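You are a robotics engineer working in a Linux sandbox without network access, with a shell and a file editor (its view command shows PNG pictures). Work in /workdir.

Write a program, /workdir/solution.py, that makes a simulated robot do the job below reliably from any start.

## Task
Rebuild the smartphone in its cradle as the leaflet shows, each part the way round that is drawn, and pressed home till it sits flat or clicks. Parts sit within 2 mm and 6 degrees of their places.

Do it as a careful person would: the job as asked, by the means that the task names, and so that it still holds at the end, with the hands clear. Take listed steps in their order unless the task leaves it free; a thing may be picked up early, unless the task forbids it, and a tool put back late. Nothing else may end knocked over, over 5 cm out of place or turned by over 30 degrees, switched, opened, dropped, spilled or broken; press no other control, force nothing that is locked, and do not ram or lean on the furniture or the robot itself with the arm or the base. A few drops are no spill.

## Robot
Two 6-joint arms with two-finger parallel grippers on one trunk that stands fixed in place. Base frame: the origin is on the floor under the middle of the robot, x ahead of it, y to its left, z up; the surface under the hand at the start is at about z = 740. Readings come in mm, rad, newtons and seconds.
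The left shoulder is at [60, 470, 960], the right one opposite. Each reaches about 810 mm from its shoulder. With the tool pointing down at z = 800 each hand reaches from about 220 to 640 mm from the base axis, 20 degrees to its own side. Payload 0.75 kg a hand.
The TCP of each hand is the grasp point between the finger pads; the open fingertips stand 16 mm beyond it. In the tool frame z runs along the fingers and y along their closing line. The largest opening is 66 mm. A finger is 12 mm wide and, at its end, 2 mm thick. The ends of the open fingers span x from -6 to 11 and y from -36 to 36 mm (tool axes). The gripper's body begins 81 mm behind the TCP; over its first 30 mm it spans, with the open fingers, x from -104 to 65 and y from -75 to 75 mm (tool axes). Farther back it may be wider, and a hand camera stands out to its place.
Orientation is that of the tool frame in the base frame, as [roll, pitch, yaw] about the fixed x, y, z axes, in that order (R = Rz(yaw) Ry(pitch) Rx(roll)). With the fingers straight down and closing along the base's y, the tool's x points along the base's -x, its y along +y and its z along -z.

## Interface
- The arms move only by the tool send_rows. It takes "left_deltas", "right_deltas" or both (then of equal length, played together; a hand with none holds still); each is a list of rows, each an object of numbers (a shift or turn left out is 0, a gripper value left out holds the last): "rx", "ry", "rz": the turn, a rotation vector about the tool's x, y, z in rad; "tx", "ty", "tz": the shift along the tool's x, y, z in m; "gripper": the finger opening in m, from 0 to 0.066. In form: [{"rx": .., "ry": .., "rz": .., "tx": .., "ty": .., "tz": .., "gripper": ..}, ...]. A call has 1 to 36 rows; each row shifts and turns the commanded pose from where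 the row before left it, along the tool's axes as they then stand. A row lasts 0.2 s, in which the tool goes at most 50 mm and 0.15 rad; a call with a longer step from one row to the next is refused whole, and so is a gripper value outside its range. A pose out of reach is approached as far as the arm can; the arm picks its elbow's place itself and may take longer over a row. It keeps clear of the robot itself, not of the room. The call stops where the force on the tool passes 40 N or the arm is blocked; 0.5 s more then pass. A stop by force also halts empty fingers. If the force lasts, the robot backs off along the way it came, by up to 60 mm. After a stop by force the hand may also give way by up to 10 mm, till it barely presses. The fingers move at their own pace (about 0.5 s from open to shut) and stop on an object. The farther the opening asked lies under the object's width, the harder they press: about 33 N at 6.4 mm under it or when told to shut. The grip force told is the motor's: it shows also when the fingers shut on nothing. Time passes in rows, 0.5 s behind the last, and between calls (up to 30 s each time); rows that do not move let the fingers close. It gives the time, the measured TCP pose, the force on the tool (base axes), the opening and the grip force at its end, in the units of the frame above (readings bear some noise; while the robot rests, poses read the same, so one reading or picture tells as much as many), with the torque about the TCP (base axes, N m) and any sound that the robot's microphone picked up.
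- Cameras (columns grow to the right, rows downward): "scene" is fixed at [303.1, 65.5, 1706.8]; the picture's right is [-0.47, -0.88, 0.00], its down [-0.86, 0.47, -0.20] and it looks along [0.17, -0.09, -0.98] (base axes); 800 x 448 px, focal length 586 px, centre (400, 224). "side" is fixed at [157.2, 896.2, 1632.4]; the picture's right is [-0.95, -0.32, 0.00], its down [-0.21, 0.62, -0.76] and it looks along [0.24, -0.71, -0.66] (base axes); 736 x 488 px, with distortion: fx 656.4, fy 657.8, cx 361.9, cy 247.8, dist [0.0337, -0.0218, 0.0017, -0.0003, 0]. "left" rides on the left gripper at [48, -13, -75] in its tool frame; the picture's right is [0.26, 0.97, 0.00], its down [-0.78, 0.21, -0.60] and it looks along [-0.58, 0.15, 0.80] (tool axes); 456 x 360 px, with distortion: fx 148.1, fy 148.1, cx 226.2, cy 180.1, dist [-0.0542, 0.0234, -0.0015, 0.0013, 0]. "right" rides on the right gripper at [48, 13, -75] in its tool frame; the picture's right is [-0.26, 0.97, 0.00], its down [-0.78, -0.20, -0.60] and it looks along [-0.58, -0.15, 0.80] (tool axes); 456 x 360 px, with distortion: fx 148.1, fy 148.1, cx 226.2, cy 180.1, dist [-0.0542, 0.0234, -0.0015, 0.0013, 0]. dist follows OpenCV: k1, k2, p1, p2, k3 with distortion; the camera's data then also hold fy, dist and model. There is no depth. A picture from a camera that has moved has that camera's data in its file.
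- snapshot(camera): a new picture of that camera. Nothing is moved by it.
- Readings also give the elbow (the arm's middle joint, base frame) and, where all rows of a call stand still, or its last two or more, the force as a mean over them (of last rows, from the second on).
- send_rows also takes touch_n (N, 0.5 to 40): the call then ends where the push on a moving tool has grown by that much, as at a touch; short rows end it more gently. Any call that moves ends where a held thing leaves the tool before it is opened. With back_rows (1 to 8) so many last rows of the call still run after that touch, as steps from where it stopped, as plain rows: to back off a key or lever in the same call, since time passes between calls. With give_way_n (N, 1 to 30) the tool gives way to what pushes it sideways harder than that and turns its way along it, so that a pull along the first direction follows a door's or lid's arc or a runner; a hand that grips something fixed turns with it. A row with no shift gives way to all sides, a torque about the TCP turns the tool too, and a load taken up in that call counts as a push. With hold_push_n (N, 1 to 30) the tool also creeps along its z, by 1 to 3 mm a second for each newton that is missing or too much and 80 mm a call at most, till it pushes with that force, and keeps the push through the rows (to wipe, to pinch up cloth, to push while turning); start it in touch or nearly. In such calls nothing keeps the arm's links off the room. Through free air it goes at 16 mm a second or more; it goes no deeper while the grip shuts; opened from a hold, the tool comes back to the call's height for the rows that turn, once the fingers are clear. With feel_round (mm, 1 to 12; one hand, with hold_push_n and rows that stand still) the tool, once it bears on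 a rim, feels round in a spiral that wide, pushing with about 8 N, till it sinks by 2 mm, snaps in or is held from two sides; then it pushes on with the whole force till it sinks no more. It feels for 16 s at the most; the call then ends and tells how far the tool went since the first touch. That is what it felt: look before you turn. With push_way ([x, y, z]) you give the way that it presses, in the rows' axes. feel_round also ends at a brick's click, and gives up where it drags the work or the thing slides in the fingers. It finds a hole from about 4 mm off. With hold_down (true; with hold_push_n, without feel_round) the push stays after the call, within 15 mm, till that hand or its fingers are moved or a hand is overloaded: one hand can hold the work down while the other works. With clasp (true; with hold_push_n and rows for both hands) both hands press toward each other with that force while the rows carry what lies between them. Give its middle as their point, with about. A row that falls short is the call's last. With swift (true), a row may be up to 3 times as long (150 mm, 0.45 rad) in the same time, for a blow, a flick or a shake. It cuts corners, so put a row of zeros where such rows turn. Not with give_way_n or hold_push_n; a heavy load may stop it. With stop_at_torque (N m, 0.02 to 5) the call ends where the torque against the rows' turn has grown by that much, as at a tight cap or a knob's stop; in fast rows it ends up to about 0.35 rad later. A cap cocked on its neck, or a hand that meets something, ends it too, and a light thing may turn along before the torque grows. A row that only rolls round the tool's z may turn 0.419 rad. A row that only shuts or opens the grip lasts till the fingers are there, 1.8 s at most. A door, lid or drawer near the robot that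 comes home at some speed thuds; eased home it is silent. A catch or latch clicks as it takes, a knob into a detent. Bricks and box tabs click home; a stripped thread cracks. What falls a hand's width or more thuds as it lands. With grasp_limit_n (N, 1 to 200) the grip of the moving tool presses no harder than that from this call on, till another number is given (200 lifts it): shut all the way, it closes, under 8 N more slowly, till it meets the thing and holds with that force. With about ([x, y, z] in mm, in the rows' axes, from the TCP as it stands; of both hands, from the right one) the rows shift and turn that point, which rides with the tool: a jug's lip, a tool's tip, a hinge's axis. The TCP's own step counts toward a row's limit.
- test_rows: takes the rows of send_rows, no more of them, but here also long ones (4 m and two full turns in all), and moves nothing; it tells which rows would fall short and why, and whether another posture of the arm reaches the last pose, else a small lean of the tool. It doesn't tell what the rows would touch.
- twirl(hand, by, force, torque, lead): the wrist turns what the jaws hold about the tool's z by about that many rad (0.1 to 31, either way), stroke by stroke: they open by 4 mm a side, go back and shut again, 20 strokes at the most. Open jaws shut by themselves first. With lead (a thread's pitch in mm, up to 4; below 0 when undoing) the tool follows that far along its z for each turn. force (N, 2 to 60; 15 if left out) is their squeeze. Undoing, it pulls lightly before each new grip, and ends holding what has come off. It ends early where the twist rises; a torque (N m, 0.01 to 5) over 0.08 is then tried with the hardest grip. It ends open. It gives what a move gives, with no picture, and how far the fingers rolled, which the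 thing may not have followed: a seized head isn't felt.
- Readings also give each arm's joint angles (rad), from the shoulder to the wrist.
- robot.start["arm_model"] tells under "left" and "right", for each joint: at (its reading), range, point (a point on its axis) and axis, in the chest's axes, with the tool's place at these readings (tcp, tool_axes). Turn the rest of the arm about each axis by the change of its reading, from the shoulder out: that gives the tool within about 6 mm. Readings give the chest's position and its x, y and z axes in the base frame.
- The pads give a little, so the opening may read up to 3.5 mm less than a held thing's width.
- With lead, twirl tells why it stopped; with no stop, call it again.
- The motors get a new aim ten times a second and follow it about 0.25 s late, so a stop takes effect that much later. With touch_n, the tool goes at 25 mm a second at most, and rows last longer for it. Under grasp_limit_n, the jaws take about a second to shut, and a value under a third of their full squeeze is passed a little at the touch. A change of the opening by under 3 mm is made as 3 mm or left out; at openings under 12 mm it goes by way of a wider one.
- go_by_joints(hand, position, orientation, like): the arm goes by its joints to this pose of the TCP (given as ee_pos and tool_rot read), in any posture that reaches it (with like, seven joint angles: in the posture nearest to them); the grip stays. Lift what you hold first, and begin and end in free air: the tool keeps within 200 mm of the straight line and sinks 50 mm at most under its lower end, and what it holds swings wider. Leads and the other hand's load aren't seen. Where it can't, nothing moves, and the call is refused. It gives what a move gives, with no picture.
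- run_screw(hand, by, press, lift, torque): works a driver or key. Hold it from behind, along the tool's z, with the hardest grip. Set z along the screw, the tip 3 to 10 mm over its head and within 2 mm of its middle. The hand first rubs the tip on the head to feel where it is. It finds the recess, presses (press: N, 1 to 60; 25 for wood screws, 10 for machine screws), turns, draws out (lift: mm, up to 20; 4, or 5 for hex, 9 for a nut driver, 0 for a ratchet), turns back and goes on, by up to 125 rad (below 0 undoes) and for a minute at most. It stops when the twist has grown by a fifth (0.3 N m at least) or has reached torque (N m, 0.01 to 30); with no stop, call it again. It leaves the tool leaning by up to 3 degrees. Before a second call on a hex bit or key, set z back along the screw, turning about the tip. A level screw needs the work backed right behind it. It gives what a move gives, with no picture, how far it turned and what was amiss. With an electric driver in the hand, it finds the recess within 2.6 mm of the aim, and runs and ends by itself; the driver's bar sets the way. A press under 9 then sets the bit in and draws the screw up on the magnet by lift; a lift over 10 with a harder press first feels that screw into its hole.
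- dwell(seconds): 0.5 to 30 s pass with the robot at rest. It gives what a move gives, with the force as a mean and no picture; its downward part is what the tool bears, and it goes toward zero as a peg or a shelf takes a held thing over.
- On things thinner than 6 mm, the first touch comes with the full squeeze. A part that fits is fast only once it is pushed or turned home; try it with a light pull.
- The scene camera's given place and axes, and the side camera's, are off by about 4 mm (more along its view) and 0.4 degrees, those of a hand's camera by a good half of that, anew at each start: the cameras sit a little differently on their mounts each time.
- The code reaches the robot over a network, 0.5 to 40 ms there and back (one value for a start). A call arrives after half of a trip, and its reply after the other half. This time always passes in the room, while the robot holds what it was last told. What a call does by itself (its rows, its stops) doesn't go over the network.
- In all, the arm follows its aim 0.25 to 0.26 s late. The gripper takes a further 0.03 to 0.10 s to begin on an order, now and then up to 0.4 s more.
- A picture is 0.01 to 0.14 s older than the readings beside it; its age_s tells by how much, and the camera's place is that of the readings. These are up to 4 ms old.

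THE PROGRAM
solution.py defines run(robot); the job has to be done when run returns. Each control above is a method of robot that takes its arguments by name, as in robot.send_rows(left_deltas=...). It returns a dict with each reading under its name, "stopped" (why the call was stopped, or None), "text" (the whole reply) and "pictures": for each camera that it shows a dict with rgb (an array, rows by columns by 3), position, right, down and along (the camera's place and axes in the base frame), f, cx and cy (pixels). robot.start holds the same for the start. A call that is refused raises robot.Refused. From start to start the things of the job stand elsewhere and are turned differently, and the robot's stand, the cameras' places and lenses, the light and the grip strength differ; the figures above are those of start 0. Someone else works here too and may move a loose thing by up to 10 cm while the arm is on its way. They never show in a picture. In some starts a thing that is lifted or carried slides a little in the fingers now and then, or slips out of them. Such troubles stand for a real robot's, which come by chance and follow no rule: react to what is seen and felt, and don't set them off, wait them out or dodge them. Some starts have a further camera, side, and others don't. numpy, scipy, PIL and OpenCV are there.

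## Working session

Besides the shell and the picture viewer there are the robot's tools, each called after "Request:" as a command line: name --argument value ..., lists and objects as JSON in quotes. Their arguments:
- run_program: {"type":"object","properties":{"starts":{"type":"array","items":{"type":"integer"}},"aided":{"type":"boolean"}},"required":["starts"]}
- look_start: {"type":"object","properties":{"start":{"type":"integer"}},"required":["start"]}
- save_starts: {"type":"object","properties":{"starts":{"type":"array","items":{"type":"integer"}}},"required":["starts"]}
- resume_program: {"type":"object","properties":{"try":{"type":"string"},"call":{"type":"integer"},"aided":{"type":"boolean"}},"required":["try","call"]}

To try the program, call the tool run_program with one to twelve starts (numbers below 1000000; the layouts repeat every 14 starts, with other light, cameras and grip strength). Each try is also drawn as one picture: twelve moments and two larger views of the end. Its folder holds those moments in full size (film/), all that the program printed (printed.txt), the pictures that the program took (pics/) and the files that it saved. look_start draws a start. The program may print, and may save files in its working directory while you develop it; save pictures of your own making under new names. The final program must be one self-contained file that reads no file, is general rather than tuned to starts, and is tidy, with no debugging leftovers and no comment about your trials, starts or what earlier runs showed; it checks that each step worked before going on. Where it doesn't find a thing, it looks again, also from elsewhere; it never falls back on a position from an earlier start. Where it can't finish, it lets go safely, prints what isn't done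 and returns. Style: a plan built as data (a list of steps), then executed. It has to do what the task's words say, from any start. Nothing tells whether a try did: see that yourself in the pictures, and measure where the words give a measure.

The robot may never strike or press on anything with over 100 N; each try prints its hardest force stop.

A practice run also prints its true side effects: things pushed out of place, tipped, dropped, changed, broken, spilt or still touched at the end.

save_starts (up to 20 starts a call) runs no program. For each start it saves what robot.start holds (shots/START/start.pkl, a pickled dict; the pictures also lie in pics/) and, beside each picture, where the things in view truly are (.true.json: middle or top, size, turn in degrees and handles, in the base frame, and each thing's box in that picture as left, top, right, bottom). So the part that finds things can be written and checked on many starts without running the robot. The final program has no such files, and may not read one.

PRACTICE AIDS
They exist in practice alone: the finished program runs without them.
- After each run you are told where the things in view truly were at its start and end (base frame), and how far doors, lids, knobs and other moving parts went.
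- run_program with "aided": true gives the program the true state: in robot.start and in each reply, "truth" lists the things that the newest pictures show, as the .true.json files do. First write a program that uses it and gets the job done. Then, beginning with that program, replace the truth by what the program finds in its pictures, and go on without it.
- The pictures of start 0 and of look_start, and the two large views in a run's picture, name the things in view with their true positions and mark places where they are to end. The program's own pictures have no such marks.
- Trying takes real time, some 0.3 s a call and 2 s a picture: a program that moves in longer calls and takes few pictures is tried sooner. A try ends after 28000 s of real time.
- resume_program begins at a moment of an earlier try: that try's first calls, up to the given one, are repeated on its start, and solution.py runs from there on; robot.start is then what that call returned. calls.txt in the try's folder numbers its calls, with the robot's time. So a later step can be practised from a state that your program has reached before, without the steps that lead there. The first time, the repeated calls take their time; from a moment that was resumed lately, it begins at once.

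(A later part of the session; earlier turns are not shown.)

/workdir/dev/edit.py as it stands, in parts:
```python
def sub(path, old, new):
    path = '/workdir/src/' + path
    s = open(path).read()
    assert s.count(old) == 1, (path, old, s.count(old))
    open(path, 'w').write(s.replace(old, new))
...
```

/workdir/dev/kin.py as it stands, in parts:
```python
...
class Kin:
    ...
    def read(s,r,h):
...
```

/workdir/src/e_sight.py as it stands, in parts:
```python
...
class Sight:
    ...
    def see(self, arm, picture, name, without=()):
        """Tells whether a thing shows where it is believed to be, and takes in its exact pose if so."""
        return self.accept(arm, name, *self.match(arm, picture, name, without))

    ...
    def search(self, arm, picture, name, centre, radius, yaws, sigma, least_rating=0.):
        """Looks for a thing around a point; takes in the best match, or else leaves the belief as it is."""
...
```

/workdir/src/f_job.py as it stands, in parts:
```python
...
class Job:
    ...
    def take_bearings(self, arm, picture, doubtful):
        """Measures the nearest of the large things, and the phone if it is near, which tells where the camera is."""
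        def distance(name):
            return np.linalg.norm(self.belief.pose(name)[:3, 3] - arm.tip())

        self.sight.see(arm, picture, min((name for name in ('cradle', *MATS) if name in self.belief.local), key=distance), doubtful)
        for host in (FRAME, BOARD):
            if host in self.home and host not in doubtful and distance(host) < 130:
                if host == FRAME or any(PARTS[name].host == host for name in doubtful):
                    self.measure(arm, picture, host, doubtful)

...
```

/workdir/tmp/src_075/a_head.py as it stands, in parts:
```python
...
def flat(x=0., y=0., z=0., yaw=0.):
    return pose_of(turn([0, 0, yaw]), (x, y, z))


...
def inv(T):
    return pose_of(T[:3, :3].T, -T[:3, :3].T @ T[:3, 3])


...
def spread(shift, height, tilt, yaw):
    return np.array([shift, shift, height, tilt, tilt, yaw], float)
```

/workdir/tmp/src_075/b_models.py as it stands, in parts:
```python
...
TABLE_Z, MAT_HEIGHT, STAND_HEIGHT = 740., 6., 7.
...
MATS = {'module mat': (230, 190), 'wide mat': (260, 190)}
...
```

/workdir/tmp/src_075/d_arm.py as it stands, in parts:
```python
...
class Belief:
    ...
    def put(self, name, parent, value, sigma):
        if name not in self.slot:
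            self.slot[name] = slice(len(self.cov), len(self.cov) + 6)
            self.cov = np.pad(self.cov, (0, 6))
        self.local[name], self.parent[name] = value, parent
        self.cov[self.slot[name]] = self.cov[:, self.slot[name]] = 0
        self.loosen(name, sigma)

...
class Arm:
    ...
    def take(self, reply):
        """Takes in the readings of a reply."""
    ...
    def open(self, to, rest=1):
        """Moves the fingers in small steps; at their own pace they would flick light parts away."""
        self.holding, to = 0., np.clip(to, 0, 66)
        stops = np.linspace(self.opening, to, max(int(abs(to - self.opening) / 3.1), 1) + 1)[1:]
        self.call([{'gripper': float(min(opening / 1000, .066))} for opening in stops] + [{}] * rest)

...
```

```bash
cd /workdir && cat > tmp/ed.py <<'E'
from edit import *
sub('f_job.py', """        self.sight.see(arm, picture, min((name for name in ('cradle', *MATS) if name in self.belief.local), key=distance), doubtful)
""", """        for fixture in sorted((name for name in ('cradle', *MATS) if name in self.belief.local), key=distance)[:2]:
            if self.sight.see(arm, picture, fixture, doubtful):
                break
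""")
sub('f_job.py', "Measures the nearest of the large things, and the phone", "Measures the nearest fixture in view, and the phone")
E
PYTHONPATH=dev python3 tmp/ed.py && python3 build.py debug resume=runs/075_start95/ck_105.pkl 'stop=done wide camera' v=0
```

```text
(no output)
```

Request:
resume_program --try "075_start95" --call 105 --aided true

```text
start 95: the program ran to its end; ended at 300 s after 65 calls; force stops 0; side effects: none; picture: runs/076_start95/film.png
truly, at the start (base frame, mm): screen frame middle [533.0, 211.0, 756.0], turned -79.0 degrees; earpiece middle [618.0, -237.0, 755.0], turned -80.0 degrees; loudspeaker middle [542.0, -124.0, 756.0], turned -80.0 degrees; vibration unit middle [564.0, -246.0, 756.0], turned -80.0 degrees; main board middle [398.0, 185.0, 755.0], turned -79.0 degrees; flat battery pack middle [381.0, 274.0, 756.0], turned -79.0 degrees; main camera middle [596.0, -115.0, 756.0], turned -80.0 degrees; wide camera middle [607.0, -176.0, 756.0], turned -80.0 degrees; charging socket block middle [553.0, -185.0, 756.0], turned -80.0 degrees; chip shield middle [493.0, -161.0, 754.0], turned -80.0 degrees; card reader middle [505.0, -230.0, 754.0], turned -80.0 degrees; board cover middle [435.0, -161.0, 754.0], turned -80.0 degrees; speaker cover middle [451.0, -250.0, 754.0], turned -80.0 degrees; back cover middle [471.0, 386.0, 748.0], turned 10.0 degrees; wide parts mat middle [473.0, 245.0, 746.0], turned -79.0 degrees; module mat middle [523.0, -191.0, 746.0], turned -80.0 degrees
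truly, at the end (base frame, mm): screen frame middle [540.0, 45.0, 761.0], turned -90.0 degrees; earpiece middle [596.0, 28.0, 764.0], turned -90.0 degrees; loudspeaker middle [542.0, -124.0, 756.0], turned -80.0 degrees; vibration unit middle [564.0, -246.0, 756.0], turned -80.0 degrees; main board middle [398.0, 185.0, 755.0], turned -79.0 degrees; flat battery pack middle [381.0, 274.0, 756.0], turned -79.0 degrees; main camera middle [596.0, -115.0, 756.0], turned -80.0 degrees; wide camera middle [595.0, 48.0, 765.0], turned -90.0 degrees; charging socket block middle [553.0, -185.0, 756.0], turned -80.0 degrees; chip shield middle [493.0, -161.0, 754.0], turned -80.0 degrees; card reader middle [505.0, -230.0, 754.0], turned -80.0 degrees; board cover middle [435.0, -161.0, 754.0], turned -80.0 degrees; speaker cover middle [451.0, -250.0, 754.0], turned -80.0 degrees; back cover middle [471.0, 386.0, 748.0], turned 10.0 degrees; wide parts mat middle [473.0, 245.0, 746.0], turned -79.0 degrees; wide plug middle [354.0, -458.0, 744.0], turned -90.0 degrees
   ends wide camera [0.65 0.58]
  HOVER wide camera 1 lift 0.6 [-0.22 -0.06  3.05] [ 1.  1. -5.]
  INSPECT wide camera 3 [ -0.24  -0.27   0.95 -11.91  33.86 -19.38] misfit [0.39 1.22]
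  PRESSED wide camera 17 True
  INSPECT wide camera 3 [-0.07 -0.13  0.13 -2.83 20.75  0.82] misfit [0.14 0.27]
CK 170 done wide camera t=300 truth [595.0, 48.0, 765.0] yaw -90.0 tilt 0 [762.0, 768.0]
END calls 170 pictures 15 cpu 8
```

```bash
cd /workdir && grep -v "^   run\|rough\|picture" runs/076_start95/trace.txt | head -70 | cut -c1-190
```

```text
LEG wide camera right cost 9.5 heading 0 lean 28 to [400.   0.   0.]
   see r module mat      like 0.90 sup 0.82 shift [ 0.21  0.12 -0.33] [ 0.  1. -0.] chi 1.1 blur 0.66
   ends wide camera [0.65 0.58]
   see r wide camera     like 0.36 sup 0.21 shift [ 1.3  -1.96 -0.13] [ 2.  1. -0.] chi 3.2 blur 0.66
   see r wide camera     like 0.30 sup 0.01 shift [ 1.79 -3.56  0.06] [30.  2. 27.] chi 1.3 blur 0.66
   OFFSET wide camera [  11.56 -222.54   44.25   -5.1    -5.24  178.51]
   candidate wide camera [ 611.4  -163.57  752.94] 11.0 True 0.96 0.80 2.31 view 1.00 1.00
   see r wide camera     like 0.96 sup 0.80 shift [-0.15 -0.06 -0.09] [ -1.  -2. -26.] chi 0.2 blur 0.66
   see r wide camera     like 0.95 sup 0.80 shift [0.02 0.   0.1 ] [ 1. -4. -2.] chi 0.1 blur 0.64
LEG wide camera right cost 10.5 heading 0 lean 28 to [400.   0.   0.]
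   see r module mat      like 0.90 sup 0.82 shift [-0.2  -0.09  0.24] [-0.  1.  1.] chi 1.0 blur 0.62
   ends wide camera [1.21 2.42]
   see r wide camera     like 0.95 sup 0.85 shift [-0.03 -0.01  0.35] [-0.  1.  3.] chi 0.3 blur 0.64
   OFFSET wide camera [  12.27 -221.47   -8.96   -1.17   -4.95  152.67]
   see r module mat      like 0.90 sup 0.82 shift [-0.01 -0.11  0.1 ] [-0. -2. -0.] chi 1.0 blur 0.64
   see r wide camera     like 0.95 sup 0.81 shift [-0.   -0.15  0.43] [-7. -1. -4.] chi 0.6 blur 0.66
   OFFSET wide camera [  12.29 -221.57   -8.57   -8.54   -6.97  148.47]
   at [ 0.28 -0.03 -0.46] opening 30
   shut [-0.25 -0.6  -0.39] width 11.2 of 12
CK 120 held wide camera t=216 truth [607.0, -174.0, 783.0] yaw -82.0 tilt 0 [780.0, 786.0]
   see r cradle          like 0.95 sup 0.76 shift [-0.56  0.68  0.23] [-6. -2. -0.] chi 2.1 blur 0.66
   see r wide camera     like 0.96 sup 0.79 shift [ 0.92  0.13 -0.7 ] [6. 0. 8.] chi 1.1 blur 0.67
   OFFSET wide camera [-191.4   -56.72   -6.34   -0.51  -13.18   -3.31]
   room 10
LEG wide camera left cost 3.5 heading 0 lean 36 tilt [0. 0.]
   see l cradle          like 0.96 sup 0.77 shift [-0.37 -0.67  0.73] [-7. -5. -2.] chi 2.1 blur 0.69
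   ends wide camera [1.09 2.44]
   see l wide camera     like 0.95 sup 0.88 shift [-0.25  0.01  0.02] [0. 0. 7.] chi 0.2 blur 0.71
   OFFSET wide camera [-198.04  -56.09  -22.44   -0.79   -0.13   -4.36]
   see l cradle          like 0.94 sup 0.80 shift [-0.24 -0.16  0.52] [ 1. -4. -1.] chi 1.9 blur 0.72
   see l wide camera     like 0.93 sup 0.71 shift [-0.   -0.09  0.05] [-0.  0.  2.] chi 0.5 blur 0.76
   OFFSET wide camera [-198.01  -56.18  -22.4    -0.8    -0.1    -1.86]
   at [ 0.2  -0.61  0.28] opening 30
   shut [-0.11  1.49 -0.26] width 11.2 of 12
CK 138 held wide camera t=253 truth [395.0, -8.0, 768.0] yaw -91.0 tilt 0 [764.0, 771.0]
   see l cradle          like 0.97 sup 0.86 shift [-0.1  -0.04 -0.06] [2. 1. 0.] chi 0.6 blur 0.75
   see l screen frame    like 0.97 sup 0.79 shift [0.01 0.03 0.03] [1. 0. 0.] chi 0.6 blur 0.75
   see l wide camera     like 0.97 sup 0.80 shift [ 0.71 -0.12 -0.33] [1. 4. 7.] chi 0.8 blur 0.74
   OFFSET wide camera [-3.01 -1.26 18.29 -6.42 14.81  7.19]
   see l cradle          like 0.97 sup 0.85 shift [-0.11 -0.37  0.08] [-2.  1. -0.] chi 2.2 blur 0.73
   see l screen frame    like 0.97 sup 0.79 shift [-0.03 -0.01 -0.01] [-0.  1.  0.] chi 0.7 blur 0.74
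   see l wide camera     like 0.96 sup 0.81 shift [0.03 0.   0.02] [-1. -1.  2.] chi 0.1 blur 0.74
   OFFSET wide camera [ 1.39 -0.36 12.5  -6.34 -4.33  2.11]
  HOVER wide camera 1 lift 0.6 [-0.22 -0.06  3.05] [ 1.  1. -5.]
   room 10
   see l cradle          like 0.95 sup 0.82 shift [-0.03  0.26 -0.05] [-1.  3.  0.] chi 1.4 blur 0.73
   see l screen frame    like 0.96 sup 0.80 shift [0.02 0.04 0.05] [ 0.  1. -1.] chi 1.0 blur 0.73
   see l wide camera     like 0.90 sup 0.76 shift [ 0.   -0.22  0.06] [  1.  10. -22.] chi 0.4 blur 0.71
   see l cradle          like 0.95 sup 0.86 shift [-0.16 -0.15 -0.03] [-2.  1. -1.] chi 0.6 blur 0.71
   see l screen frame    like 0.95 sup 0.84 shift [-0.03  0.04  0.01] [0. 1. 0.] chi 0.6 blur 0.72
   see l wide camera     like 0.96 sup 0.82 shift [-0.18  0.05  0.88] [ 3. 18.  7.] chi 1.1 blur 0.72
   see l cradle          like 0.94 sup 0.84 shift [-0.04  0.52 -0.44] [ 3.  0. -0.] chi 1.3 blur 0.73
   see l screen frame    like 0.95 sup 0.79 shift [-0.01 -0.07  0.02] [-1. -0.  0.] chi 0.7 blur 0.74
   see l wide camera     like 0.96 sup 0.83 shift [-0.08 -0.12  0.02] [-16.   5.  -4.] chi 0.6 blur 0.76
  INSPECT wide camera 3 [ -0.24  -0.27   0.95 -11.91  33.86 -19.38] misfit [0.39 1.22]
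CK 155 placed wide camera t=277 truth [594.0, 48.0, 766.0] yaw -90.0 tilt 0 [763.0, 769.0]
   push 7 [ 0.61 -1.48  1.51] F [-4.4  3.4  9.5] aim1 1.049 False
   push 12 [ 0.74 -1.73  1.95] F [-0.8  2.1 13.8] aim1 1.065 False
   push 17 [ 1.05 -2.08  2.17] F [ 2.5 -2.4 18.9] aim1 1.081 False
NEWS 290.2 ['heard: snap']
  PRESSED wide camera 17 True
   see l cradle          like 0.95 sup 0.82 shift [ 0.38 -0.4  -0.4 ] [ 1.  7. -1.] chi 2.6 blur 0.74
   see l screen frame    like 0.96 sup 0.80 shift [ 0.08 -0.01  0.02] [-1. -1. -2.] chi 1.1 blur 0.73
   see l wide camera     like 0.90 sup 0.76 shift [-0.03 -0.02 -0.07] [-1. 14. -4.] chi 0.3 blur 0.71
   see l cradle          like 0.95 sup 0.87 shift [-0.08  0.09  0.72] [1. 3. 2.] chi 2.3 blur 0.72
   see l screen frame    like 0.96 sup 0.85 shift [0.04 0.02 0.04] [-0. -1. -1.] chi 0.7 blur 0.72
   see l wide camera     like 0.96 sup 0.84 shift [-0.02 -0.17  0.28] [-0.  4.  3.] chi 1.1 blur 0.71
   see l cradle          like 0.94 sup 0.84 shift [ 0.19  0.39 -0.26] [-0.  1. -3.] chi 1.8 blur 0.71
   see l screen frame    like 0.95 sup 0.80 shift [ 0.04 -0.1   0.02] [-1. -1. -1.] chi 1.3 blur 0.73
   see l wide camera     like 0.96 sup 0.80 shift [ 0.01 -0.01 -0.07] [-1.  2.  2.] chi 0.3 blur 0.76
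```

```bash
cd /workdir && cat src/z_debug.py; cat build.py; sed -n 104,125p runs/075_start95/calls.txt | cut -c1-150
```

```text
# ---- development harness
import traceback, io
LOG, PANELS, VERBOSE, TRACE = [], [], 1, open('trace.txt', 'w') if os.path.basename(os.getcwd()) not in ('workdir', 'src') else io.StringIO()
def note(*a, level=1):
    print(*a, file=TRACE, flush=True)
    if level <= VERBOSE: print(*a)
def log_picture(sight, arm, taken):
    b = sight.belief
    LOG.append(dict(tag=str(arm.time), cam=arm.hand, pic=taken, read=arm.reply, opening=arm.opening, blur=arm.blur, parents=dict(b.parent),
                    poses={n: b.pose(n, arm.camera) for n in b.local}, world=b.pose(arm.camera)))
    note(f'  picture {len(LOG) - 1} t={arm.time}', level=2)
def panel(tpl, scale):
    if tpl.empty: return np.zeros((20, 60, 3), np.uint8)
    B = np.linalg.inv(RGB_TO_YCC).T; h, w = tpl.size
    x, y = np.meshgrid(tpl.low[0] + tpl.pitch * np.arange(w), tpl.low[1] + tpl.pitch * np.arange(h))
    raw = tpl.picture.sample(np.c_[x.ravel(), y.ravel(), np.ones(h * w)] * 100, 1)[0].reshape(h, w, 3) @ B
    mod = tpl.palette[tpl.label] @ B; mod[tpl.at] = tpl.model @ B
    return np.hstack([cv2.resize(np.clip(a, 0, 255).astype(np.uint8)[::-1, ::-1, ::-1], None, fx=scale, fy=scale, interpolation=cv2.INTER_CUBIC) for a in (raw, mod)])
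def log_match(arm, name, tpl, finding, likeness, support):
    import dbg
    J, prior, shift, information = finding
    note(f'   see {arm.hand[0]} {name:15s} like {likeness:.2f} sup {support:.2f} shift', shift[:3], (shift[3:] * 1e3).round(), 'chi %.1f' % np.sqrt(shift @ np.linalg.solve(prior, shift)), 'blur %.2f' % arm.blur,
         level=1 if likeness < .6 or support < .35 else 2)
    if name in PARTS and (max(tpl.size) < 130 or name in ('back cover',) or likeness < .6) or likeness < .6:
        PANELS.append(dbg.label(panel(tpl, 1 if max(tpl.size) > 130 else 2), f'{len(LOG) - 1} {name[:6]} {likeness:.2f} {support:.2f}'))
class Counted:
    def __init__(self, robot, count=0): self._robot, self.count, self.start, self.Refused, self.truth = robot, count, robot.start, robot.Refused, None
    def __getattr__(self, name):
        def call(**k):
            self.count += 1
            r = getattr(self._robot, name)(**k)
            if r.get('truth'): self.truth = r['truth']
            return r
        return call
def checkpoint(job, tag):
    robot = job.robot
    state = dict(belief=vars(job.belief), arms=[{k: v for k, v in vars(a).items() if k not in ('robot', 'belief')} for a in job.arms],
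                 job={k: v for k, v in vars(job).items() if k not in ('robot', 'belief', 'arms', 'sight')}, count=robot.count)
    pickle.dump(state, open(f'ck_{robot.count}.pkl', 'wb'))
    told = ''
    for t in robot.truth or []:
        if t['name'].replace('flat ', '').startswith(tag.partition(' ')[2]): told = f"truth {t['centre']} yaw {t['yaw']} tilt {t['tilt']} {t['foot_top_z']}"
    note('CK', robot.count, tag, 't=%.0f' % max(a.time for a in job.arms), told, level=1 if tag.startswith(('held', 'placed')) else 0)
    if tag == STOP: raise KeyboardInterrupt
def restore(robot, path):
    state = pickle.load(open(path, 'rb'))
    job = Job.__new__(Job); job.robot = Counted(robot, state['count']); job.belief = Belief(); vars(job.belief).update(state['belief']); vars(job).update(state['job'])
    job.arms = []
    for d in state['arms']:
        a = Arm.__new__(Arm); vars(a).update(d, robot=job.robot, belief=job.belief); job.arms.append(a)
    job.sight = Sight(job.robot, job.belief)
    return job
def experiment(job):
    for job.step in range(getattr(job, 'step', 0), len(PLAN)):
        action, *names = PLAN[job.step]
        if action is Job.survey and 'module mat' in job.belief.local: continue
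        action(job, *names)
        if action is Job.survey:
            for n in ('cradle', *MATS, 'back cover'): note(n, untwist(job.belief.pose(n)) * (1, 1, 1, 57.3, 57.3, 57.3), level=1)
            checkpoint(job, 'survey')
    job.withdraw()
    note('FINISHED', level=-1)
RESUME = STOP = None
def run(robot):
    import dbg
    t0 = time.process_time()
    job = restore(robot, RESUME) if RESUME else Job(Counted(robot))
    try: experiment(job)
    except KeyboardInterrupt: pass
    except Exception: note(traceback.format_exc()[-700:], level=-1)
    finally:
        pickle.dump(LOG, open('log.pkl', 'wb'))
        for i in range(0, len(PANELS), 40): cv2.imwrite(f'fits{i // 40}.png', dbg.sheet(PANELS[i:i + 40]))
        note('END calls', job.robot.count, 'pictures', len(LOG), 'cpu %.0f' % (time.process_time() - t0), level=-1)
"""python3 build.py [debug] [resume=runs/X/ck_N.pkl] [stop='done battery'] [exp=file] [v=1] [out=solution.py]"""
import sys,glob,re
args=dict(a.partition('=')[::2] for a in sys.argv[1:])
files=sorted(glob.glob('/workdir/src/[a-y]_*.py'))
text='\n\n'.join(open(f).read() for f in files)
if 'debug' in args:
    text+='\n\n'+open('/workdir/src/z_debug.py').read()
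    if 'resume' in args: text+=f"\nRESUME={('/workdir/'+args['resume'])!r}\n"
    if 'stop' in args: text+=f"\nSTOP={args['stop']!r}\n"
    if 'v' in args: text+=f"\nVERBOSE={args['v']}\n"
    if 'exp' in args: text+='\n'+open(args['exp']).read()
else:
    text=''.join(l for l in text.splitlines(True) if not l.rstrip().endswith('#D'))
    text=re.sub(r'\n\n\n(?=    )','\n\n',text)
open(args.get('out','/workdir/solution.py'),'w').write(text)
compile(text,'solution','exec')
104 187.8 s send_rows
105 189.2 s send_rows
106 192.7 s send_rows
107 192.8 s snapshot
108 194.7 s send_rows
109 196.4 s send_rows
110 197.8 s send_rows
111 199.1 s send_rows
112 202.6 s send_rows
113 206.6 s send_rows
114 206.6 s snapshot
115 208.7 s send_rows
116 208.7 s snapshot
117 217.2 s send_rows
118 219.7 s send_rows
119 219.8 s snapshot
120 227.9 s send_rows
121 231.4 s send_rows
122 235.0 s send_rows
123 235.0 s snapshot
124 238.7 s send_rows
125 246.5 s send_rows
```

```bash
cd /workdir && cat src/d_arm.py
```

```text
# ------------------------------------------------------------------------------------------------ belief

class Belief:
    """A Kalman filter over the arms' joint offsets and the poses of things, each relative to its parent."""

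    def __init__(self):
        self.local, self.parent, self.slot, self.readings = {}, {}, {}, {}
        self.cov = np.zeros((0, 0))

    def put(self, name, parent, value, sigma):
        if name not in self.slot:
            self.slot[name] = slice(len(self.cov), len(self.cov) + 6)
            self.cov = np.pad(self.cov, (0, 6))
        self.local[name], self.parent[name] = value, parent
        self.cov[self.slot[name]] = self.cov[:, self.slot[name]] = 0
        self.loosen(name, sigma)

    def loosen(self, name, sigma):
        self.cov[self.slot[name], self.slot[name]] += np.diag(np.square(sigma))

    def fade(self, name, keep, sigma):
        self.local[name] = twist(keep * untwist(self.local[name]))
        self.cov[self.slot[name]] *= keep
        self.cov[:, self.slot[name]] *= keep
        self.loosen(name, sigma * np.sqrt(1 - keep ** 2))

    def locate(self, name, seen_from=None):
        """A pose, and how it changes with the state, in its own axes."""
        T, J = np.eye(4), np.zeros((6, len(self.cov)))
        if name is not None:
            local, own = self.local[name], np.eye(6)
            if name in self.readings:
                remainder, angles = self.readings[name]
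                local, own = forward(angles + self.local[name])
                local = remainder @ local
            T, J = self.locate(self.parent[name])
            T, J = T @ local, adjoint(inv(local)) @ J
            J[:, self.slot[name]] += own
        if seen_from is not None:
            origin, K = self.locate(seen_from)
            T = inv(origin) @ T
            J = J - adjoint(inv(T)) @ K
        return T, J

    def pose(self, name, seen_from=None):
        return self.locate(name, seen_from)[0]

    def hand_over(self, name, parent, sigma):
        T, J = self.locate(name, parent)
        self.cov[self.slot[name]] = J @ self.cov
        self.cov[:, self.slot[name]] = self.cov @ J.T
        self.local[name], self.parent[name] = T, parent
        self.loosen(name, sigma)

    def learn(self, J, prior, shift, information):
        """Takes in that the quantity J, expected within the covariance prior, is best estimated as shift."""
        gain = self.cov @ J.T @ np.linalg.inv(prior)
        step = gain @ shift
        self.cov -= gain @ (prior - np.linalg.inv(np.linalg.inv(prior) + information)) @ gain.T
        self.cov = (self.cov + self.cov.T) / 2
        for name, slot in self.slot.items():
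            self.local[name] = self.local[name] + step[slot] if name in self.readings else self.local[name] @ twist(step[slot])

    def family(self, name, without=()):
        children = [child for child, parent in self.parent.items() if parent == name and child not in without]
        return [name] + [member for child in children for member in self.family(child, without)]


# ------------------------------------------------------------------------------------------------ arms

SIDE = {'left': 1, 'right': -1}
SHOULDER = {hand: np.array([60., 470. * side, 960.]) for hand, side in SIDE.items()}
LINKS = [(0, 0, 0), (0, 0, 0), (59.55, 0, 300), (300, 0, 0), (0, 0, 0), (0, 0, 0)]
AXES = np.eye(3)[[2, 1, 1, 0, 1, 0]]
WRIST_TO_TOOL = pose_of([[0, 0, 1], [0, 1, 0], [-1, 0, 0]], (199.7, 0, 0))
JOINT_STOPS = np.array([(-3.05, -1.8, .25, -3.05, -1.8, -3.04), (3.05, 1.215, 3.1, 3.05, 2.19, 3.04)])
WORKING_RANGE = np.array([(-2.5, -1.5, .5, -2.2, .2, -2.9), (2.5, 1.175, 2.7, 2.2, 2.05, 2.9)])
STAND_FRONT, STAND_TOP, WRIST_RADIUS = 212., 828., 52.
FRICTION = np.array([7, 16, 11, 4, 4, 5]) * 1e-3
STIFFNESS = np.array([75, 200, 170, 23, 28, 10]) * 1e3
LEVERS = spread(1, 1, 200, 200)
WOBBLE = spread(.5, .5, .005, .005)
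TIP = np.array([3.5, 0, 16.6])
HAND_OUTLINE = np.array([(x, side * y, z) for x, y, z in ((-104, 35, -96), (65, 40, -81), (0, 75, -81), (3.5, 36, 16.6))
                         for side in (-1, 1)])
HAND_BACK = np.array(list(product([65], range(-45, 46, 9), (-70, -81, -92))))


def forward(angles):
    """The tool's pose from the shoulder at these joint angles, and its Jacobian in the tool's own axes."""
    T, points, axes = np.eye(4), [], []
    for angle, axis, link in zip(angles - (0, 0, np.pi / 2, 0, 0, 0), AXES, LINKS):
        T = T @ pose_of(turn(axis * angle), link)
        points.append(T[:3, 3])
        axes.append(T[:3, :3] @ axis)
    T = T @ WRIST_TO_TOOL
    return T, np.hstack([np.cross(axes, T[:3, 3] - points) @ T[:3, :3], axes @ T[:3, :3]]).T


def backward(T):
    """Joint angles (elbow up, wrist bent down) for a tool pose; out of reach, the elbow comes out too straight."""
    wrist = T @ inv(WRIST_TO_TOOL)
    x, y, z = wrist[:3, 3]
    upper, fore, crook = np.hypot(*LINKS[2][::2]), LINKS[3][0], np.arctan2(*LINKS[2][::2])
    bend = np.arccos(np.clip((x * x + y * y + z * z - upper ** 2 - fore ** 2) / (2 * upper * fore), -1, 1))
    waist = np.arctan2(y, x)
    shoulder = np.arctan2(np.hypot(x, y), z) - np.arctan2(fore * np.sin(bend), upper + fore * np.cos(bend)) - crook
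    R = (turn([0, 0, waist]) @ turn([0, shoulder + bend + crook - np.pi / 2, 0])).T @ wrist[:3, :3]
    return np.array([waist, shoulder, bend + crook,
                     np.arctan2(R[1, 0], -R[2, 0]), np.arccos(np.clip(R[0, 0], -1, 1)), np.arctan2(R[0, 1], R[0, 2])])


def tip_jacobian(angles):
    tool, J = forward(angles)
    return tool[:3, :3] @ (adjoint(pose_of(None, -TIP)) @ J)[:3]


def leaning(heading, lean, height=0.):
    """The tool's pose when the fingers point toward heading, lean from the plumb line and end at this height."""
    R = turn([0, 0, heading]) @ turn([0, -lean, 0]) @ np.diag([1., -1, -1])
    point = TIP - (5 * np.clip(lean / .4, -1, 1), 0, 0)
    lowest = min(R[2] @ (TIP + (x, 0, 0) - point) for x in (-6, 6))
    return pose_of(R, (0, 0, height - lowest) - R @ point)


def row_between(A, B):
    step = untwist(inv(A) @ B) * (1e-3, 1e-3, 1e-3, 1, 1, 1)
    return dict(zip(('tx', 'ty', 'tz', 'rx', 'ry', 'rz'), map(float, step)))


class Dropped(Exception):
    pass


class Arm:
    """Leads one soft arm by the aims of its joints, allowing for their friction and for the sag it has met."""

    def __init__(self, robot, belief, hand):
        self.robot, self.belief, self.hand = robot, belief, hand
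        self.base, self.joints, self.tool, self.camera = (f'{hand} {what}' for what in ('base', 'joints', 'tool', 'camera'))
        self.sag, self.read, self.blur, self.heard, self.holding = spread(0, 3, 0, 0), None, .7, Counter(), 0.
        belief.put(self.base, None, pose_of(None, SHOULDER[hand]), spread(5, .5, .0005, .001))
        belief.put(self.joints, self.base, np.zeros(6), [.012, .008, .008, .05, .05, .05])
        belief.put(self.tool, self.joints, np.eye(4), WOBBLE)
        self.take(robot.start)
        self.aim = self.angles
        mount = inv(self.read) @ Picture(robot.start['pictures'][hand]).pose
        belief.put(self.camera, self.tool, mount, spread(2.2, 2.2, .006, .006))

    def take(self, reply):
        """Takes in the readings of a reply."""
        def told(what):
            return np.array(reply[f'{self.hand}_{what}'], float)

        read = pose_of(Rotation.from_euler('xyz', told('tool_rot')).as_matrix(), told('ee_pos'))
        if self.read is not None:
            moved = untwist(inv(self.read) @ read) * LEVERS
            self.belief.fade(self.tool, np.exp(-np.linalg.norm(moved) / 200), WOBBLE)
        mirror = np.array([-1, 1, 1, -1, 1, -1]) if self.hand == 'left' else 1
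        self.read, self.angles, self.opening = read, told('joint angles')[[0, 1, 3, 4, 5, 6]] * mirror, float(told('grip_width'))
        self.belief.readings[self.joints] = pose_of(None, -SHOULDER[self.hand]) @ read @ inv(forward(self.angles)[0]), self.angles
        self.heard.update({sound: str(reply.get('heard')).count(sound) for sound in ('snap', 'click', 'pop')})
        self.force, self.time, self.reply = told('wrist_force'), reply['time_s'], {k: v for k, v in reply.items() if k not in ('pictures', 'truth', 'arm_model')}  #D
        news = [l for l in reply['text'].split('\n') if l and not l.startswith(('left_', 'right_', 'time_s', 'chest', 'truth')) and 'joints allow' not in l and 'stops so far' not in l]  #D
        if news and reply is not self.robot.start: note('NEWS', self.time, news)  #D

    def pose(self):
        return self.belief.pose(self.tool)

    def tip(self):
        return apply(self.pose(), TIP)

    def angles_for(self, T):
        """The joint readings at which the tool truly has this pose."""
        local = self.belief.local
        return backward(inv(local[self.base]) @ T @ inv(local[self.tool])) - local[self.joints]

    def pose_at(self, angles):
        local = self.belief.local
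        return local[self.base] @ forward(angles + local[self.joints])[0] @ local[self.tool]

    def reaches(self, T, spare=0.):
        wrist = (T @ inv(WRIST_TO_TOOL))[:3, 3] - WRIST_RADIUS
        angles, (x, _, z) = self.angles_for(T), np.vstack([apply(T, HAND_OUTLINE), wrist]).T
        in_range = (angles > WORKING_RANGE[0] + spare) & (angles < WORKING_RANGE[1] - spare)
        return bool(in_range.all() and np.all((x > STAND_FRONT) | (z > STAND_TOP)))

    def works_at(self, T, spare=0.):
        """Tells whether the hand can come down onto a pose from above."""
        return self.reaches(T, spare) and self.reaches(raised(T, 40), spare)

    def call(self, rows, **options):
        reply = self.robot.send_rows(**{self.hand + '_deltas': rows}, **options)
        self.take(reply)
        ran = not reply['stopped'] and 'out of reach' not in reply['text']
        if not ran:
            self.aim = self.angles
        if self.holding and ('left the tool' in reply['text'] or self.opening < self.holding - 2.5):
            self.holding = 0.
            raise Dropped
        return ran

    def send(self, aims, opening=None, rest=1, pace=1., **options):
        """Leads the joints' aim through these angles; tells whether all of it ran."""
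        legs = []
        for aim in np.clip(aims, *JOINT_STOPS):
            start, count, excess = legs[-1][1] if legs else self.aim, 1, 1
            while excess >= 1:
                count = int(np.ceil(count * excess))
                stops = [start + (aim - start) * i / count for i in range(count + 1)]
                poses = [forward(angles)[0] for angles in stops]
                steps = np.array([untwist(inv(A) @ B) for A, B in zip(poses, poses[1:])]).reshape(-1, 2, 3)
                excess = (np.linalg.norm(steps, axis=2) / (48, .145)).max() / pace
            legs += zip(map(row_between, poses, poses[1:]), stops[1:])
        if opening is not None:
            legs[0][0]['gripper'] = float(np.clip(opening / 1000, 0, .066))
        legs += [({}, legs[-1][1])] * rest
        for first in range(0, len(legs), 36):
            rows, stops = zip(*legs[first:first + 36])
            self.aim = stops[-1]
            if not self.call(list(rows), **options):
                return False
        return True

    def through(self, path):
        """The aims that lead the joints through these angles against their weight and friction."""
        def against_sag(angles):
            T, J = forward(angles)
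            J = np.vstack([T[:3, :3] @ J[:3], T[:3, :3] @ J[3:]]) * LEVERS[:, None]
            return np.linalg.solve(J.T @ J + 100 * np.eye(6), J.T @ (self.sag * LEVERS))

        return [now + against_sag(now) + FRICTION * np.clip((now - before) / .004, -1, 1)
                for before, now in zip([self.angles] + path, path)]

    def bracing(self, force):
        """What the aims must lie ahead of the joints for the fingertips to push with this force."""
        return np.dot(force, tip_jacobian(self.angles)) / STIFFNESS

    def lead(self, T, force):
        """Leads the tool a short way to a pose while the fingertips push with a force."""
        step = self.angles_for(T) - self.angles
        self.send([aim + self.bracing(force) for aim in self.through([self.angles + step * share for share in (.3, .7, 1)])], rest=2)

    def open(self, to, rest=1):
        """Moves the fingers in small steps; at their own pace they would flick light parts away."""
        self.holding, to = 0., np.clip(to, 0, 66)
        stops = np.linspace(self.opening, to, max(int(abs(to - self.opening) / 3.1), 1) + 1)[1:]
        self.call([{'gripper': float(min(opening / 1000, .066))} for opening in stops] + [{}] * rest)

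    def lift_off(self):
        """An aim at which the shoulder alone raises the hand a little; where all joints set off at once, it dips first."""
        aim = self.aim.copy()
        aim[1] = self.through([self.angles - (0, .005, 0, 0, 0, 0)])[0][1]
        return aim

    def rise(self, by, **options):
        T = self.pose()
        self.send([self.lift_off()] + self.through([self.angles_for(raised(T, by * share)) for share in (.4, 1)]), **options)

    def way_to(self, T, ceiling, load=()):
        """Joint angles that lead up, over and down to a pose, with the hand and its load above a height in between."""
        outline = np.vstack([HAND_OUTLINE, *load])

        def lifted(pose):
            return self.angles_for(raised(pose, max(ceiling - apply(pose, outline)[:, 2].min(), 0)))

        first, last = lifted(self.pose()), lifted(T)
        count = int(np.abs(last - first).max() / .27) + 1
        return [lifted(self.pose_at(first + (last - first) * i / count)) for i in range(count + 1)]

    def run_in(self, T, rise=8., way=(), learn=1., **options):
        """Comes down onto a pose with every joint turning its set way, so that friction holds each back alike each time.

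        Returns by how much the fingertips missed it."""
        goal = self.angles_for(T)
        J, wrist = tip_jacobian(goal), np.array([.016 * np.sign(goal[3]), .016, .012])
        run = np.r_[np.linalg.solve(J[:, :3], (0, 0, -rise) - J[:, 3:] @ wrist), wrist]
        ran = self.send([self.lift_off()] + self.through([*way] + [goal - share * run for share in (1, .7, .35, 0)]), **options)
        miss = apply(T, TIP) - self.tip()
        if ran and self.reaches(T, -.03):
            share = learn if len(way) or np.linalg.norm(miss) < 3.5 else learn / 2
            (A, _), (B, _) = forward(self.angles), forward(goal)
            error = np.r_[B[:3, 3] - A[:3, 3], untwist(B @ inv(A))[3:]]
            self.sag = np.clip(self.sag + share * error, -15 / LEVERS, 15 / LEVERS)
        note(f'   run t={self.time} miss', miss, T[:3, :3] @ untwist(inv(self.pose()) @ T)[3:] * 1e3, 'F', self.force, 'sag', (self.sag * (1, 1, 1, 1e3, 1e3, 1e3)).round(), 'q', self.angles, level=2)  #D
        return miss

    def settle(self, T, aside, height, rise=8., tries=10):
        """Runs in till the fingertips are within these distances of a pose, allowing a little more each time.

        Where they stop just short time after time, they rest on something, which will do for the height."""
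        short = 0
        for i in range(tries):
            miss = self.run_in(T, rise, learn=.4 if i else .7) / (1 + .08 * i)
            short = short + 1 if -2 < miss[2] < -height else 0
            if np.hypot(*miss[:2]) < aside and (abs(miss[2]) < height or short > 2):
                return True
        return False
```

```bash
cd /workdir && cat > tmp/x95.py <<'E'
_exp = experiment
def experiment(job):
    for a in job.arms:
        a.holding = 0.
        a.take(job.robot.start); a.aim = a.angles
    job.out = {'left'}
    job.belief.put('wide camera', None, flat(400, 0, TABLE_Z), spread(2, .3, .003, .06))
    _exp(job)
E
python3 build.py debug resume=runs/075_start95/ck_105.pkl 'stop=done wide camera' v=0 exp=tmp/x95.py
```

```text
(no output)
```

Request:
resume_program --try "075_start95" --call 114 --aided true

```text
start 95: the program ran to its end; ended at 319 s after 59 calls; force stops 0; side effects: none; picture: runs/077_start95/film.png
truly, at the start (base frame, mm): screen frame middle [533.0, 211.0, 756.0], turned -79.0 degrees; earpiece middle [618.0, -237.0, 755.0], turned -80.0 degrees; loudspeaker middle [542.0, -124.0, 756.0], turned -80.0 degrees; vibration unit middle [564.0, -246.0, 756.0], turned -80.0 degrees; main board middle [398.0, 185.0, 755.0], turned -79.0 degrees; flat battery pack middle [381.0, 274.0, 756.0], turned -79.0 degrees; main camera middle [596.0, -115.0, 756.0], turned -80.0 degrees; wide camera middle [607.0, -176.0, 756.0], turned -80.0 degrees; charging socket block middle [553.0, -185.0, 756.0], turned -80.0 degrees; chip shield middle [493.0, -161.0, 754.0], turned -80.0 degrees; card reader middle [505.0, -230.0, 754.0], turned -80.0 degrees; board cover middle [435.0, -161.0, 754.0], turned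 -80.0 degrees; speaker cover middle [451.0, -250.0, 754.0], turned -80.0 degrees; back cover middle [471.0, 386.0, 748.0], turned 10.0 degrees; wide parts mat middle [473.0, 245.0, 746.0], turned -79.0 degrees; module mat middle [523.0, -191.0, 746.0], turned -80.0 degrees
truly, at the end (base frame, mm): screen frame middle [540.0, 45.0, 761.0], turned -90.0 degrees; earpiece middle [596.0, 27.0, 764.0], turned -90.0 degrees; loudspeaker middle [542.0, -124.0, 756.0], turned -80.0 degrees; vibration unit middle [564.0, -246.0, 756.0], turned -80.0 degrees; main board middle [398.0, 185.0, 755.0], turned -79.0 degrees; flat battery pack middle [381.0, 274.0, 756.0], turned -79.0 degrees; main camera middle [596.0, -115.0, 756.0], turned -80.0 degrees; wide camera middle [595.0, 48.0, 765.0], turned -90.0 degrees; charging socket block middle [553.0, -185.0, 756.0], turned -80.0 degrees; chip shield middle [493.0, -161.0, 754.0], turned -80.0 degrees; card reader middle [505.0, -230.0, 754.0], turned -80.0 degrees; board cover middle [435.0, -161.0, 754.0], turned -80.0 degrees; speaker cover middle [451.0, -250.0, 754.0], turned -80.0 degrees; back cover middle [471.0, 386.0, 748.0], turned 10.0 degrees; wide parts mat middle [473.0, 245.0, 746.0], turned -79.0 degrees; wide plug middle [354.0, -458.0, 744.0], turned -90.0 degrees
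   ends wide camera [0.61 0.13]
   ends wide camera [1.24 0.  ]
FOUND wide camera [346.96 -39.45 739.99  -1.28   0.45   2.17]
  HOVER wide camera 0 lift 0.0 [-0.04  0.48  4.5 ] [   3. -141.   -0.]
  INSPECT wide camera 3 [ -0.03  -0.58   0.96 -11.35  27.74  -5.62] misfit [0.62 1.19]
  PRESSED wide camera 17 True
  INSPECT wide camera 3 [ -0.15  -0.22   0.01 -19.43  20.04 -13.59] misfit [0.3  0.25]
CK 164 done wide camera t=318 truth [595.0, 48.0, 765.0] yaw -90.0 tilt 0 [762.0, 768.0]
END calls 164 pictures 18 cpu 14
```

```bash
cd /workdir && grep -v "^   run\|rough\|picture" runs/077_start95/trace.txt | head -50 | cut -c1-190
```

```text
LEG wide camera left cost 3.5 heading 0 lean 36 tilt [0. 0.]
   see l cradle          like 0.95 sup 0.76 shift [-0.5  -0.38  1.04] [-5. -6. -2.] chi 2.0 blur 0.69
   ends wide camera [0.61 0.13]
   see l wide camera     like 0.27 sup 0.08 shift [-3.04  1.45 -0.02] [-0. -0.  8.] chi 1.4 blur 0.72
   see l wide camera     like 0.27 sup 0.08 shift [-3.03  1.49 -0.46] [-5. 30. 34.] chi 1.0 blur 0.72
   OFFSET wide camera [-197.17  -55.51  -22.44   -1.02   -0.24  -10.75]
   candidate wide camera [304.23 -16.35 740.01] 0.0 True 0.47 0.29 0.56 view 0.50 0.50
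   candidate wide camera [304.23 -16.35 746.01] 0.0 False 0.73 0.62 1.34 view 0.40 0.34
   candidate wide camera [ 432.33 -126.14  746.  ] -15.0 True 0.53 0.28 0.18 view 0.94 0.94
   candidate wide camera [ 432.33 -126.14  752.  ] -15.0 False 0.59 0.40 0.29 view 0.92 0.92
   candidate wide camera [ 439.05 -126.14  746.  ] 15.0 True 0.45 0.28 0.21 view 1.00 1.00
   candidate wide camera [ 439.05 -126.14  752.  ] 15.0 False 0.67 0.41 0.50 view 0.94 0.94
   candidate wide camera [302.82  25.22 740.01] -15.0 True 0.75 0.28 0.84 view 0.47 0.47
   candidate wide camera [302.82  25.22 746.01] -15.0 False 0.80 0.60 1.26 view 0.37 0.32
   candidate wide camera [304.23 -10.   740.01] 0.0 True 0.66 0.30 0.75 view 0.48 0.48
   candidate wide camera [304.23 -10.   746.01] 0.0 False 0.68 0.54 0.88 view 0.39 0.33
   candidate wide camera [377.51 126.68 740.01] 15.0 True 0.76 0.29 0.83 view 0.70 0.70
   candidate wide camera [377.51 126.68 746.01] 15.0 False 0.82 0.55 1.24 view 0.63 0.61
   candidate wide camera [460.65  92.16 740.01] -15.0 True 0.99 0.76 1.75 view 1.00 1.00
   candidate wide camera [460.65  92.16 746.01] -15.0 False 0.93 0.73 1.66 view 1.00 1.00
   candidate wide camera [304.23  32.27 740.01] -15.0 True 0.50 0.25 0.51 view 0.46 0.46
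   candidate wide camera [304.23  32.27 746.01] -15.0 False 0.71 0.54 1.03 view 0.37 0.31
   see l wide camera     like 0.93 sup 0.73 shift [0.52 0.1  0.02] [ -0.   0. -69.] chi 0.5 blur 0.72
   see l wide camera     like 0.00 sup 0.00 shift [0.32 0.44 0.04] [  0.   0. -31.] chi 0.4 blur 0.70
LEG wide camera left cost -34.9 heading 0 lean -44 to [379.74  -2.03  -1.46]
   see l cradle          like 0.95 sup 0.78 shift [ 0.26 -0.1   0.12] [2. 2. 1.] chi 1.2 blur 0.70
   see l screen frame    like 0.95 sup 0.72 shift [0.02 0.   0.04] [ 0.  0. -0.] chi 0.4 blur 0.72
   ends wide camera [1.24 0.  ]
   see l wide camera     like 0.00 sup 0.00 shift [ 0.01 -0.37 -0.25] [  2.   4. -13.] chi 0.3 blur 0.73
   see l wide camera     like 0.00 sup 0.00 shift [-0.07 -0.36 -0.44] [  6.  16. -25.] chi 0.3 blur 0.73
   OFFSET wide camera [-135.07   35.75  -22.55   -1.11   -0.5  -203.32]
   candidate wide camera [506.83  83.78 746.15] -11.0 True 0.26 0.05 0.23 view 0.48 0.38
   candidate wide camera [506.83  83.78 752.15] -11.0 False 0.56 0.28 0.79 view 0.54 0.34
   candidate wide camera [574.3   85.1  746.04] -41.0 True 0.53 0.14 0.34 view 0.58 0.54
   candidate wide camera [574.3   85.1  752.04] -41.0 False 0.84 0.24 0.53 view 0.56 0.44
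   candidate wide camera [578.35  85.1  746.04] 19.0 True 0.26 0.18 0.15 view 0.52 0.50
   candidate wide camera [578.35  85.1  752.04] 19.0 False 0.80 0.26 0.81 view 0.52 0.42
   candidate wide camera [465.13 213.3  745.89] 4.0 True 0.68 0.27 0.71 view 0.69 0.69
   candidate wide camera [465.13 213.3  751.89] 4.0 False 0.72 0.51 0.99 view 0.62 0.60
   candidate wide camera [512.22  84.45 746.14] -41.0 True 0.38 0.02 0.12 view 0.60 0.58
   candidate wide camera [512.22  84.45 752.14] -41.0 False 0.78 0.24 0.58 view 0.60 0.35
   candidate wide camera [530.43  85.12 746.11] -41.0 True 0.56 0.08 0.36 view 0.73 0.69
   candidate wide camera [530.43  85.12 752.11] -41.0 False 0.90 0.22 0.61 view 0.73 0.49
   candidate wide camera [566.87  85.11 746.05] -11.0 True 0.28 0.12 0.26 view 0.64 0.58
   candidate wide camera [566.87  85.11 752.05] -11.0 False 0.67 0.35 0.88 view 0.58 0.30
   candidate wide camera [537.85  85.11 746.1 ] -41.0 True 0.52 0.10 0.37 view 0.71 0.68
   candidate wide camera [537.85  85.11 752.1 ] -41.0 False 0.87 0.24 0.62 view 0.68 0.48
   see l cradle          like 0.96 sup 0.81 shift [-0.28  0.32 -0.51] [ 1.  2. -1.] chi 1.2 blur 0.73
   see l screen frame    like 0.96 sup 0.77 shift [0.   0.02 0.  ] [-0. -0. -1.] chi 0.5 blur 0.73
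   candidate wide camera [573.1   86.32 746.03] -56.0 True 0.35 0.13 0.24 view 0.54 0.51
```

```bash
cd /workdir && python3 - <<'E'
import pickle,cv2,numpy as np,sys
L=pickle.load(open('/workdir/runs/077_start95/log.pkl','rb'))
l=L[1]; im=np.ascontiguousarray(l['pic']['rgb'][...,::-1]).copy()
k=2.5
im=cv2.resize(im,None,fx=k,fy=k,interpolation=cv2.INTER_CUBIC)
W=np.linalg.inv(l['world'])
for P in ([460.65,92.16,744],[346,-39,744]):
    p=W[:3,:3]@P+W[:3,3]; x,y=p[:2]/p[2]; r2=x*x+y*y; g=1+r2*(l['pic']['dist'][0]+r2*l['pic']['dist'][1])
    u,v=((np.array([x,y])*g*l['pic']['f']+(l['pic']['cx'],l['pic']['cy']))*k).astype(int)
    cv2.circle(im,(u,v),30,(0,0,255),1)
cv2.imwrite('tmp/v.png',im)
E
grep -n "cradle" src/b_models.py; sed -n '/^def cradle/,/^$/p' src/b_models.py
```

```text
13:    FRAME: Part((136, 60, 4.4), 'cradle', (0, 0, 11.85), 'wide mat', (52, -45), .6, 360, .3, False),
29:LARGE = {'cradle', *MATS, FRAME, BACK}
127:def cradle_shape():
179:SHAPES.update({FRAME: frame_shape(), 'cradle': cradle_shape(), **{mat: mat_shape(mat) for mat in MATS}})
def cradle_shape():
    faces = prism(rect(175.3, 99.35, radius=4.8), -5.5, 0, 'plate')
    faces += decals(0, (arrow(-14.1, 16, 18), 'ochre'), (arrow(72, 86.4, 10.3), 'ochre'))
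    for i in (-1, 1):
        faces += prism(rect(29.5, 70.5, i * 58.6), 0, 11.85, 'nest')
    for i, j in SIGNS:
        faces += decals(1.35, (disc(7.1, i * 80.6, j * 42.75), 'screw'), (disc(3.1, i * 80.6, j * 42.75), 'plate'))
        for guide in (rect(3.4, 18, i * 70.1, j * 21.4), rect(21.1, 3.4, i * 61.25, j * 32.1)):
            faces += prism(guide, 11.85, 15.2, 'nest')
    return Shape(faces)
```

View /workdir/tmp/v.png

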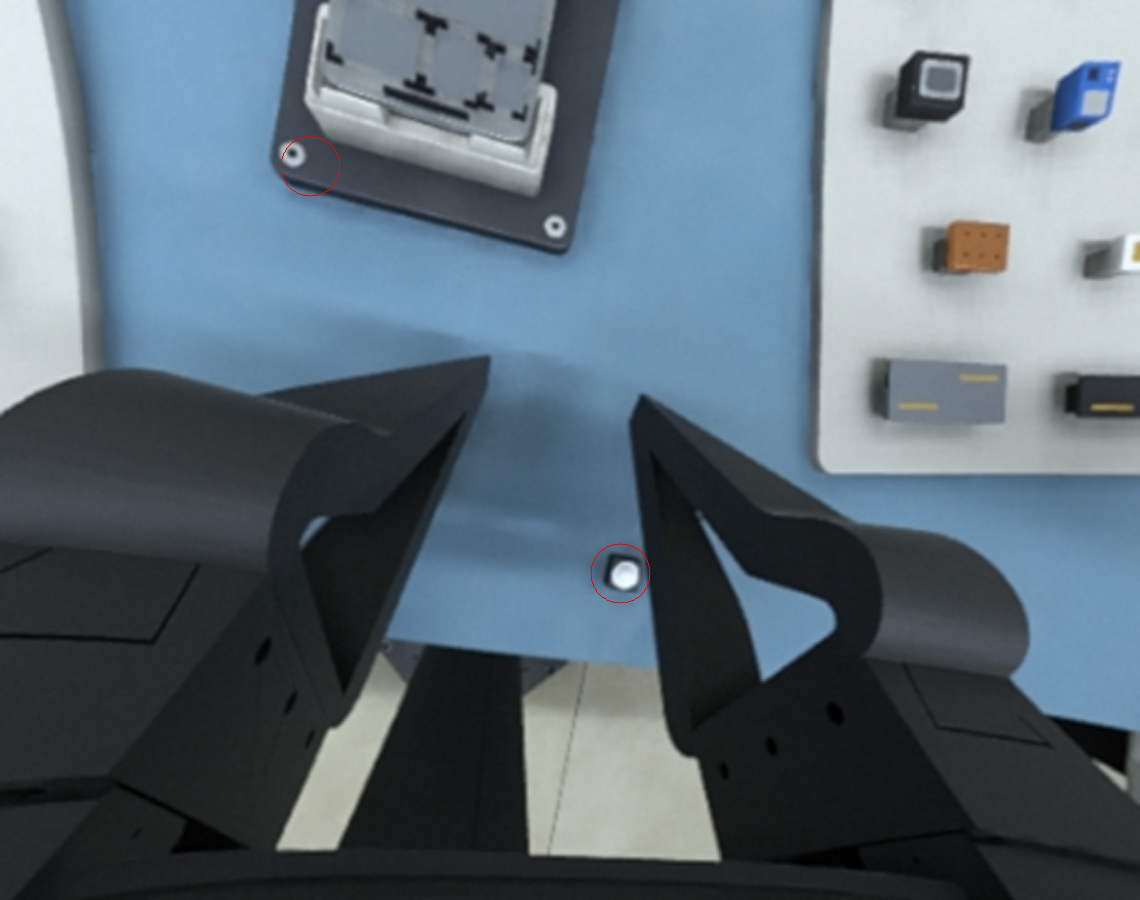

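```bash
cd /workdir && python3 - <<'E'
import glob,re
n=0
for f in sorted(glob.glob('runs/0[5-7]*/trace.txt')):
    L=open(f).read().split('\n')
    for i,l in enumerate(L):
        if l.startswith('FOUND'):
            m=[re.search(r'like (\S+) sup (\S+)',x) for x in L[i-2:i]]
            if all(m):
                n+=1
                a=[tuple(map(float,x.groups())) for x in m]
                if a[1][0]<.8 or a[1][1]<.5: print(f.split('/')[1],l[:80],a)
print(n)
E
```

```text
056_start38 FOUND back cover [527.66 351.08 740.33   1.43  -7.93 168.87] [(0.8, 0.81), (0.77, 0.8)]
057_start46 FOUND back cover [536.68 319.09 743.51   3.99  -7.91 157.47] [(0.76, 0.79), (0.72, 0.76)]
058_start55 FOUND main board [ 587.84   67.74  755.98   -1.19   -3.88 -164.21] [(0.7, 0.54), (0.73, 0.56)]
058_start55 FOUND main board [585.84  93.6  739.04  -1.88  -1.32  18.07] [(0.69, 0.62), (0.54, 0.44)]
061_start60 FOUND back cover [536.53 319.25 742.23   2.55  -8.36 156.95] [(0.89, 0.85), (0.77, 0.79)]
062_start69 FOUND card reader [ 375.3   -38.95  740.6  -170.71   53.89    0.73] [(0.99, 0.89), (0.69, 0.5)]
063_start61 FOUND board cover [523.39 149.36 755.58   2.27   0.64  62.43] [(0.9, 0.52), (0.0, 0.0)]
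063_start61 FOUND board cover [542.76 140.75 757.34   1.64  -0.8  132.14] [(0.87, 0.48), (0.13, 0.19)]
063_start61 FOUND wide camera [300.94  -0.02 746.4  179.88   2.1    0.44] [(0.95, 0.7), (0.74, 0.64)]
063_start68 FOUND card reader [ 491.05   29.6   760.11 -125.99 -127.84    0.5 ] [(0.99, 0.73), (0.99, 0.48)]
063_start68 FOUND wide camera [ 305.94   42.12  747.26 -179.64   -0.34   -0.72] [(0.73, 0.66), (0.73, 0.66)]
063_start68 FOUND earpiece [ 398.44 -106.41  745.92    0.53    0.01   81.39] [(0.79, 0.46), (0.0, 0.0)]
064_start60 FOUND speaker cover [ 401.82   23.74  740.23 -115.14 -135.57   -2.63] [(0.98, 0.84), (0.69, 0.5)]
074_start74 FOUND back cover [534.85 318.86 743.24   3.41  -8.36 157.37] [(0.88, 0.83), (0.76, 0.79)]
075_start88 FOUND back cover [539.11 324.19 742.53   2.09  -7.96 156.78] [(0.9, 0.85), (0.74, 0.76)]
218
```

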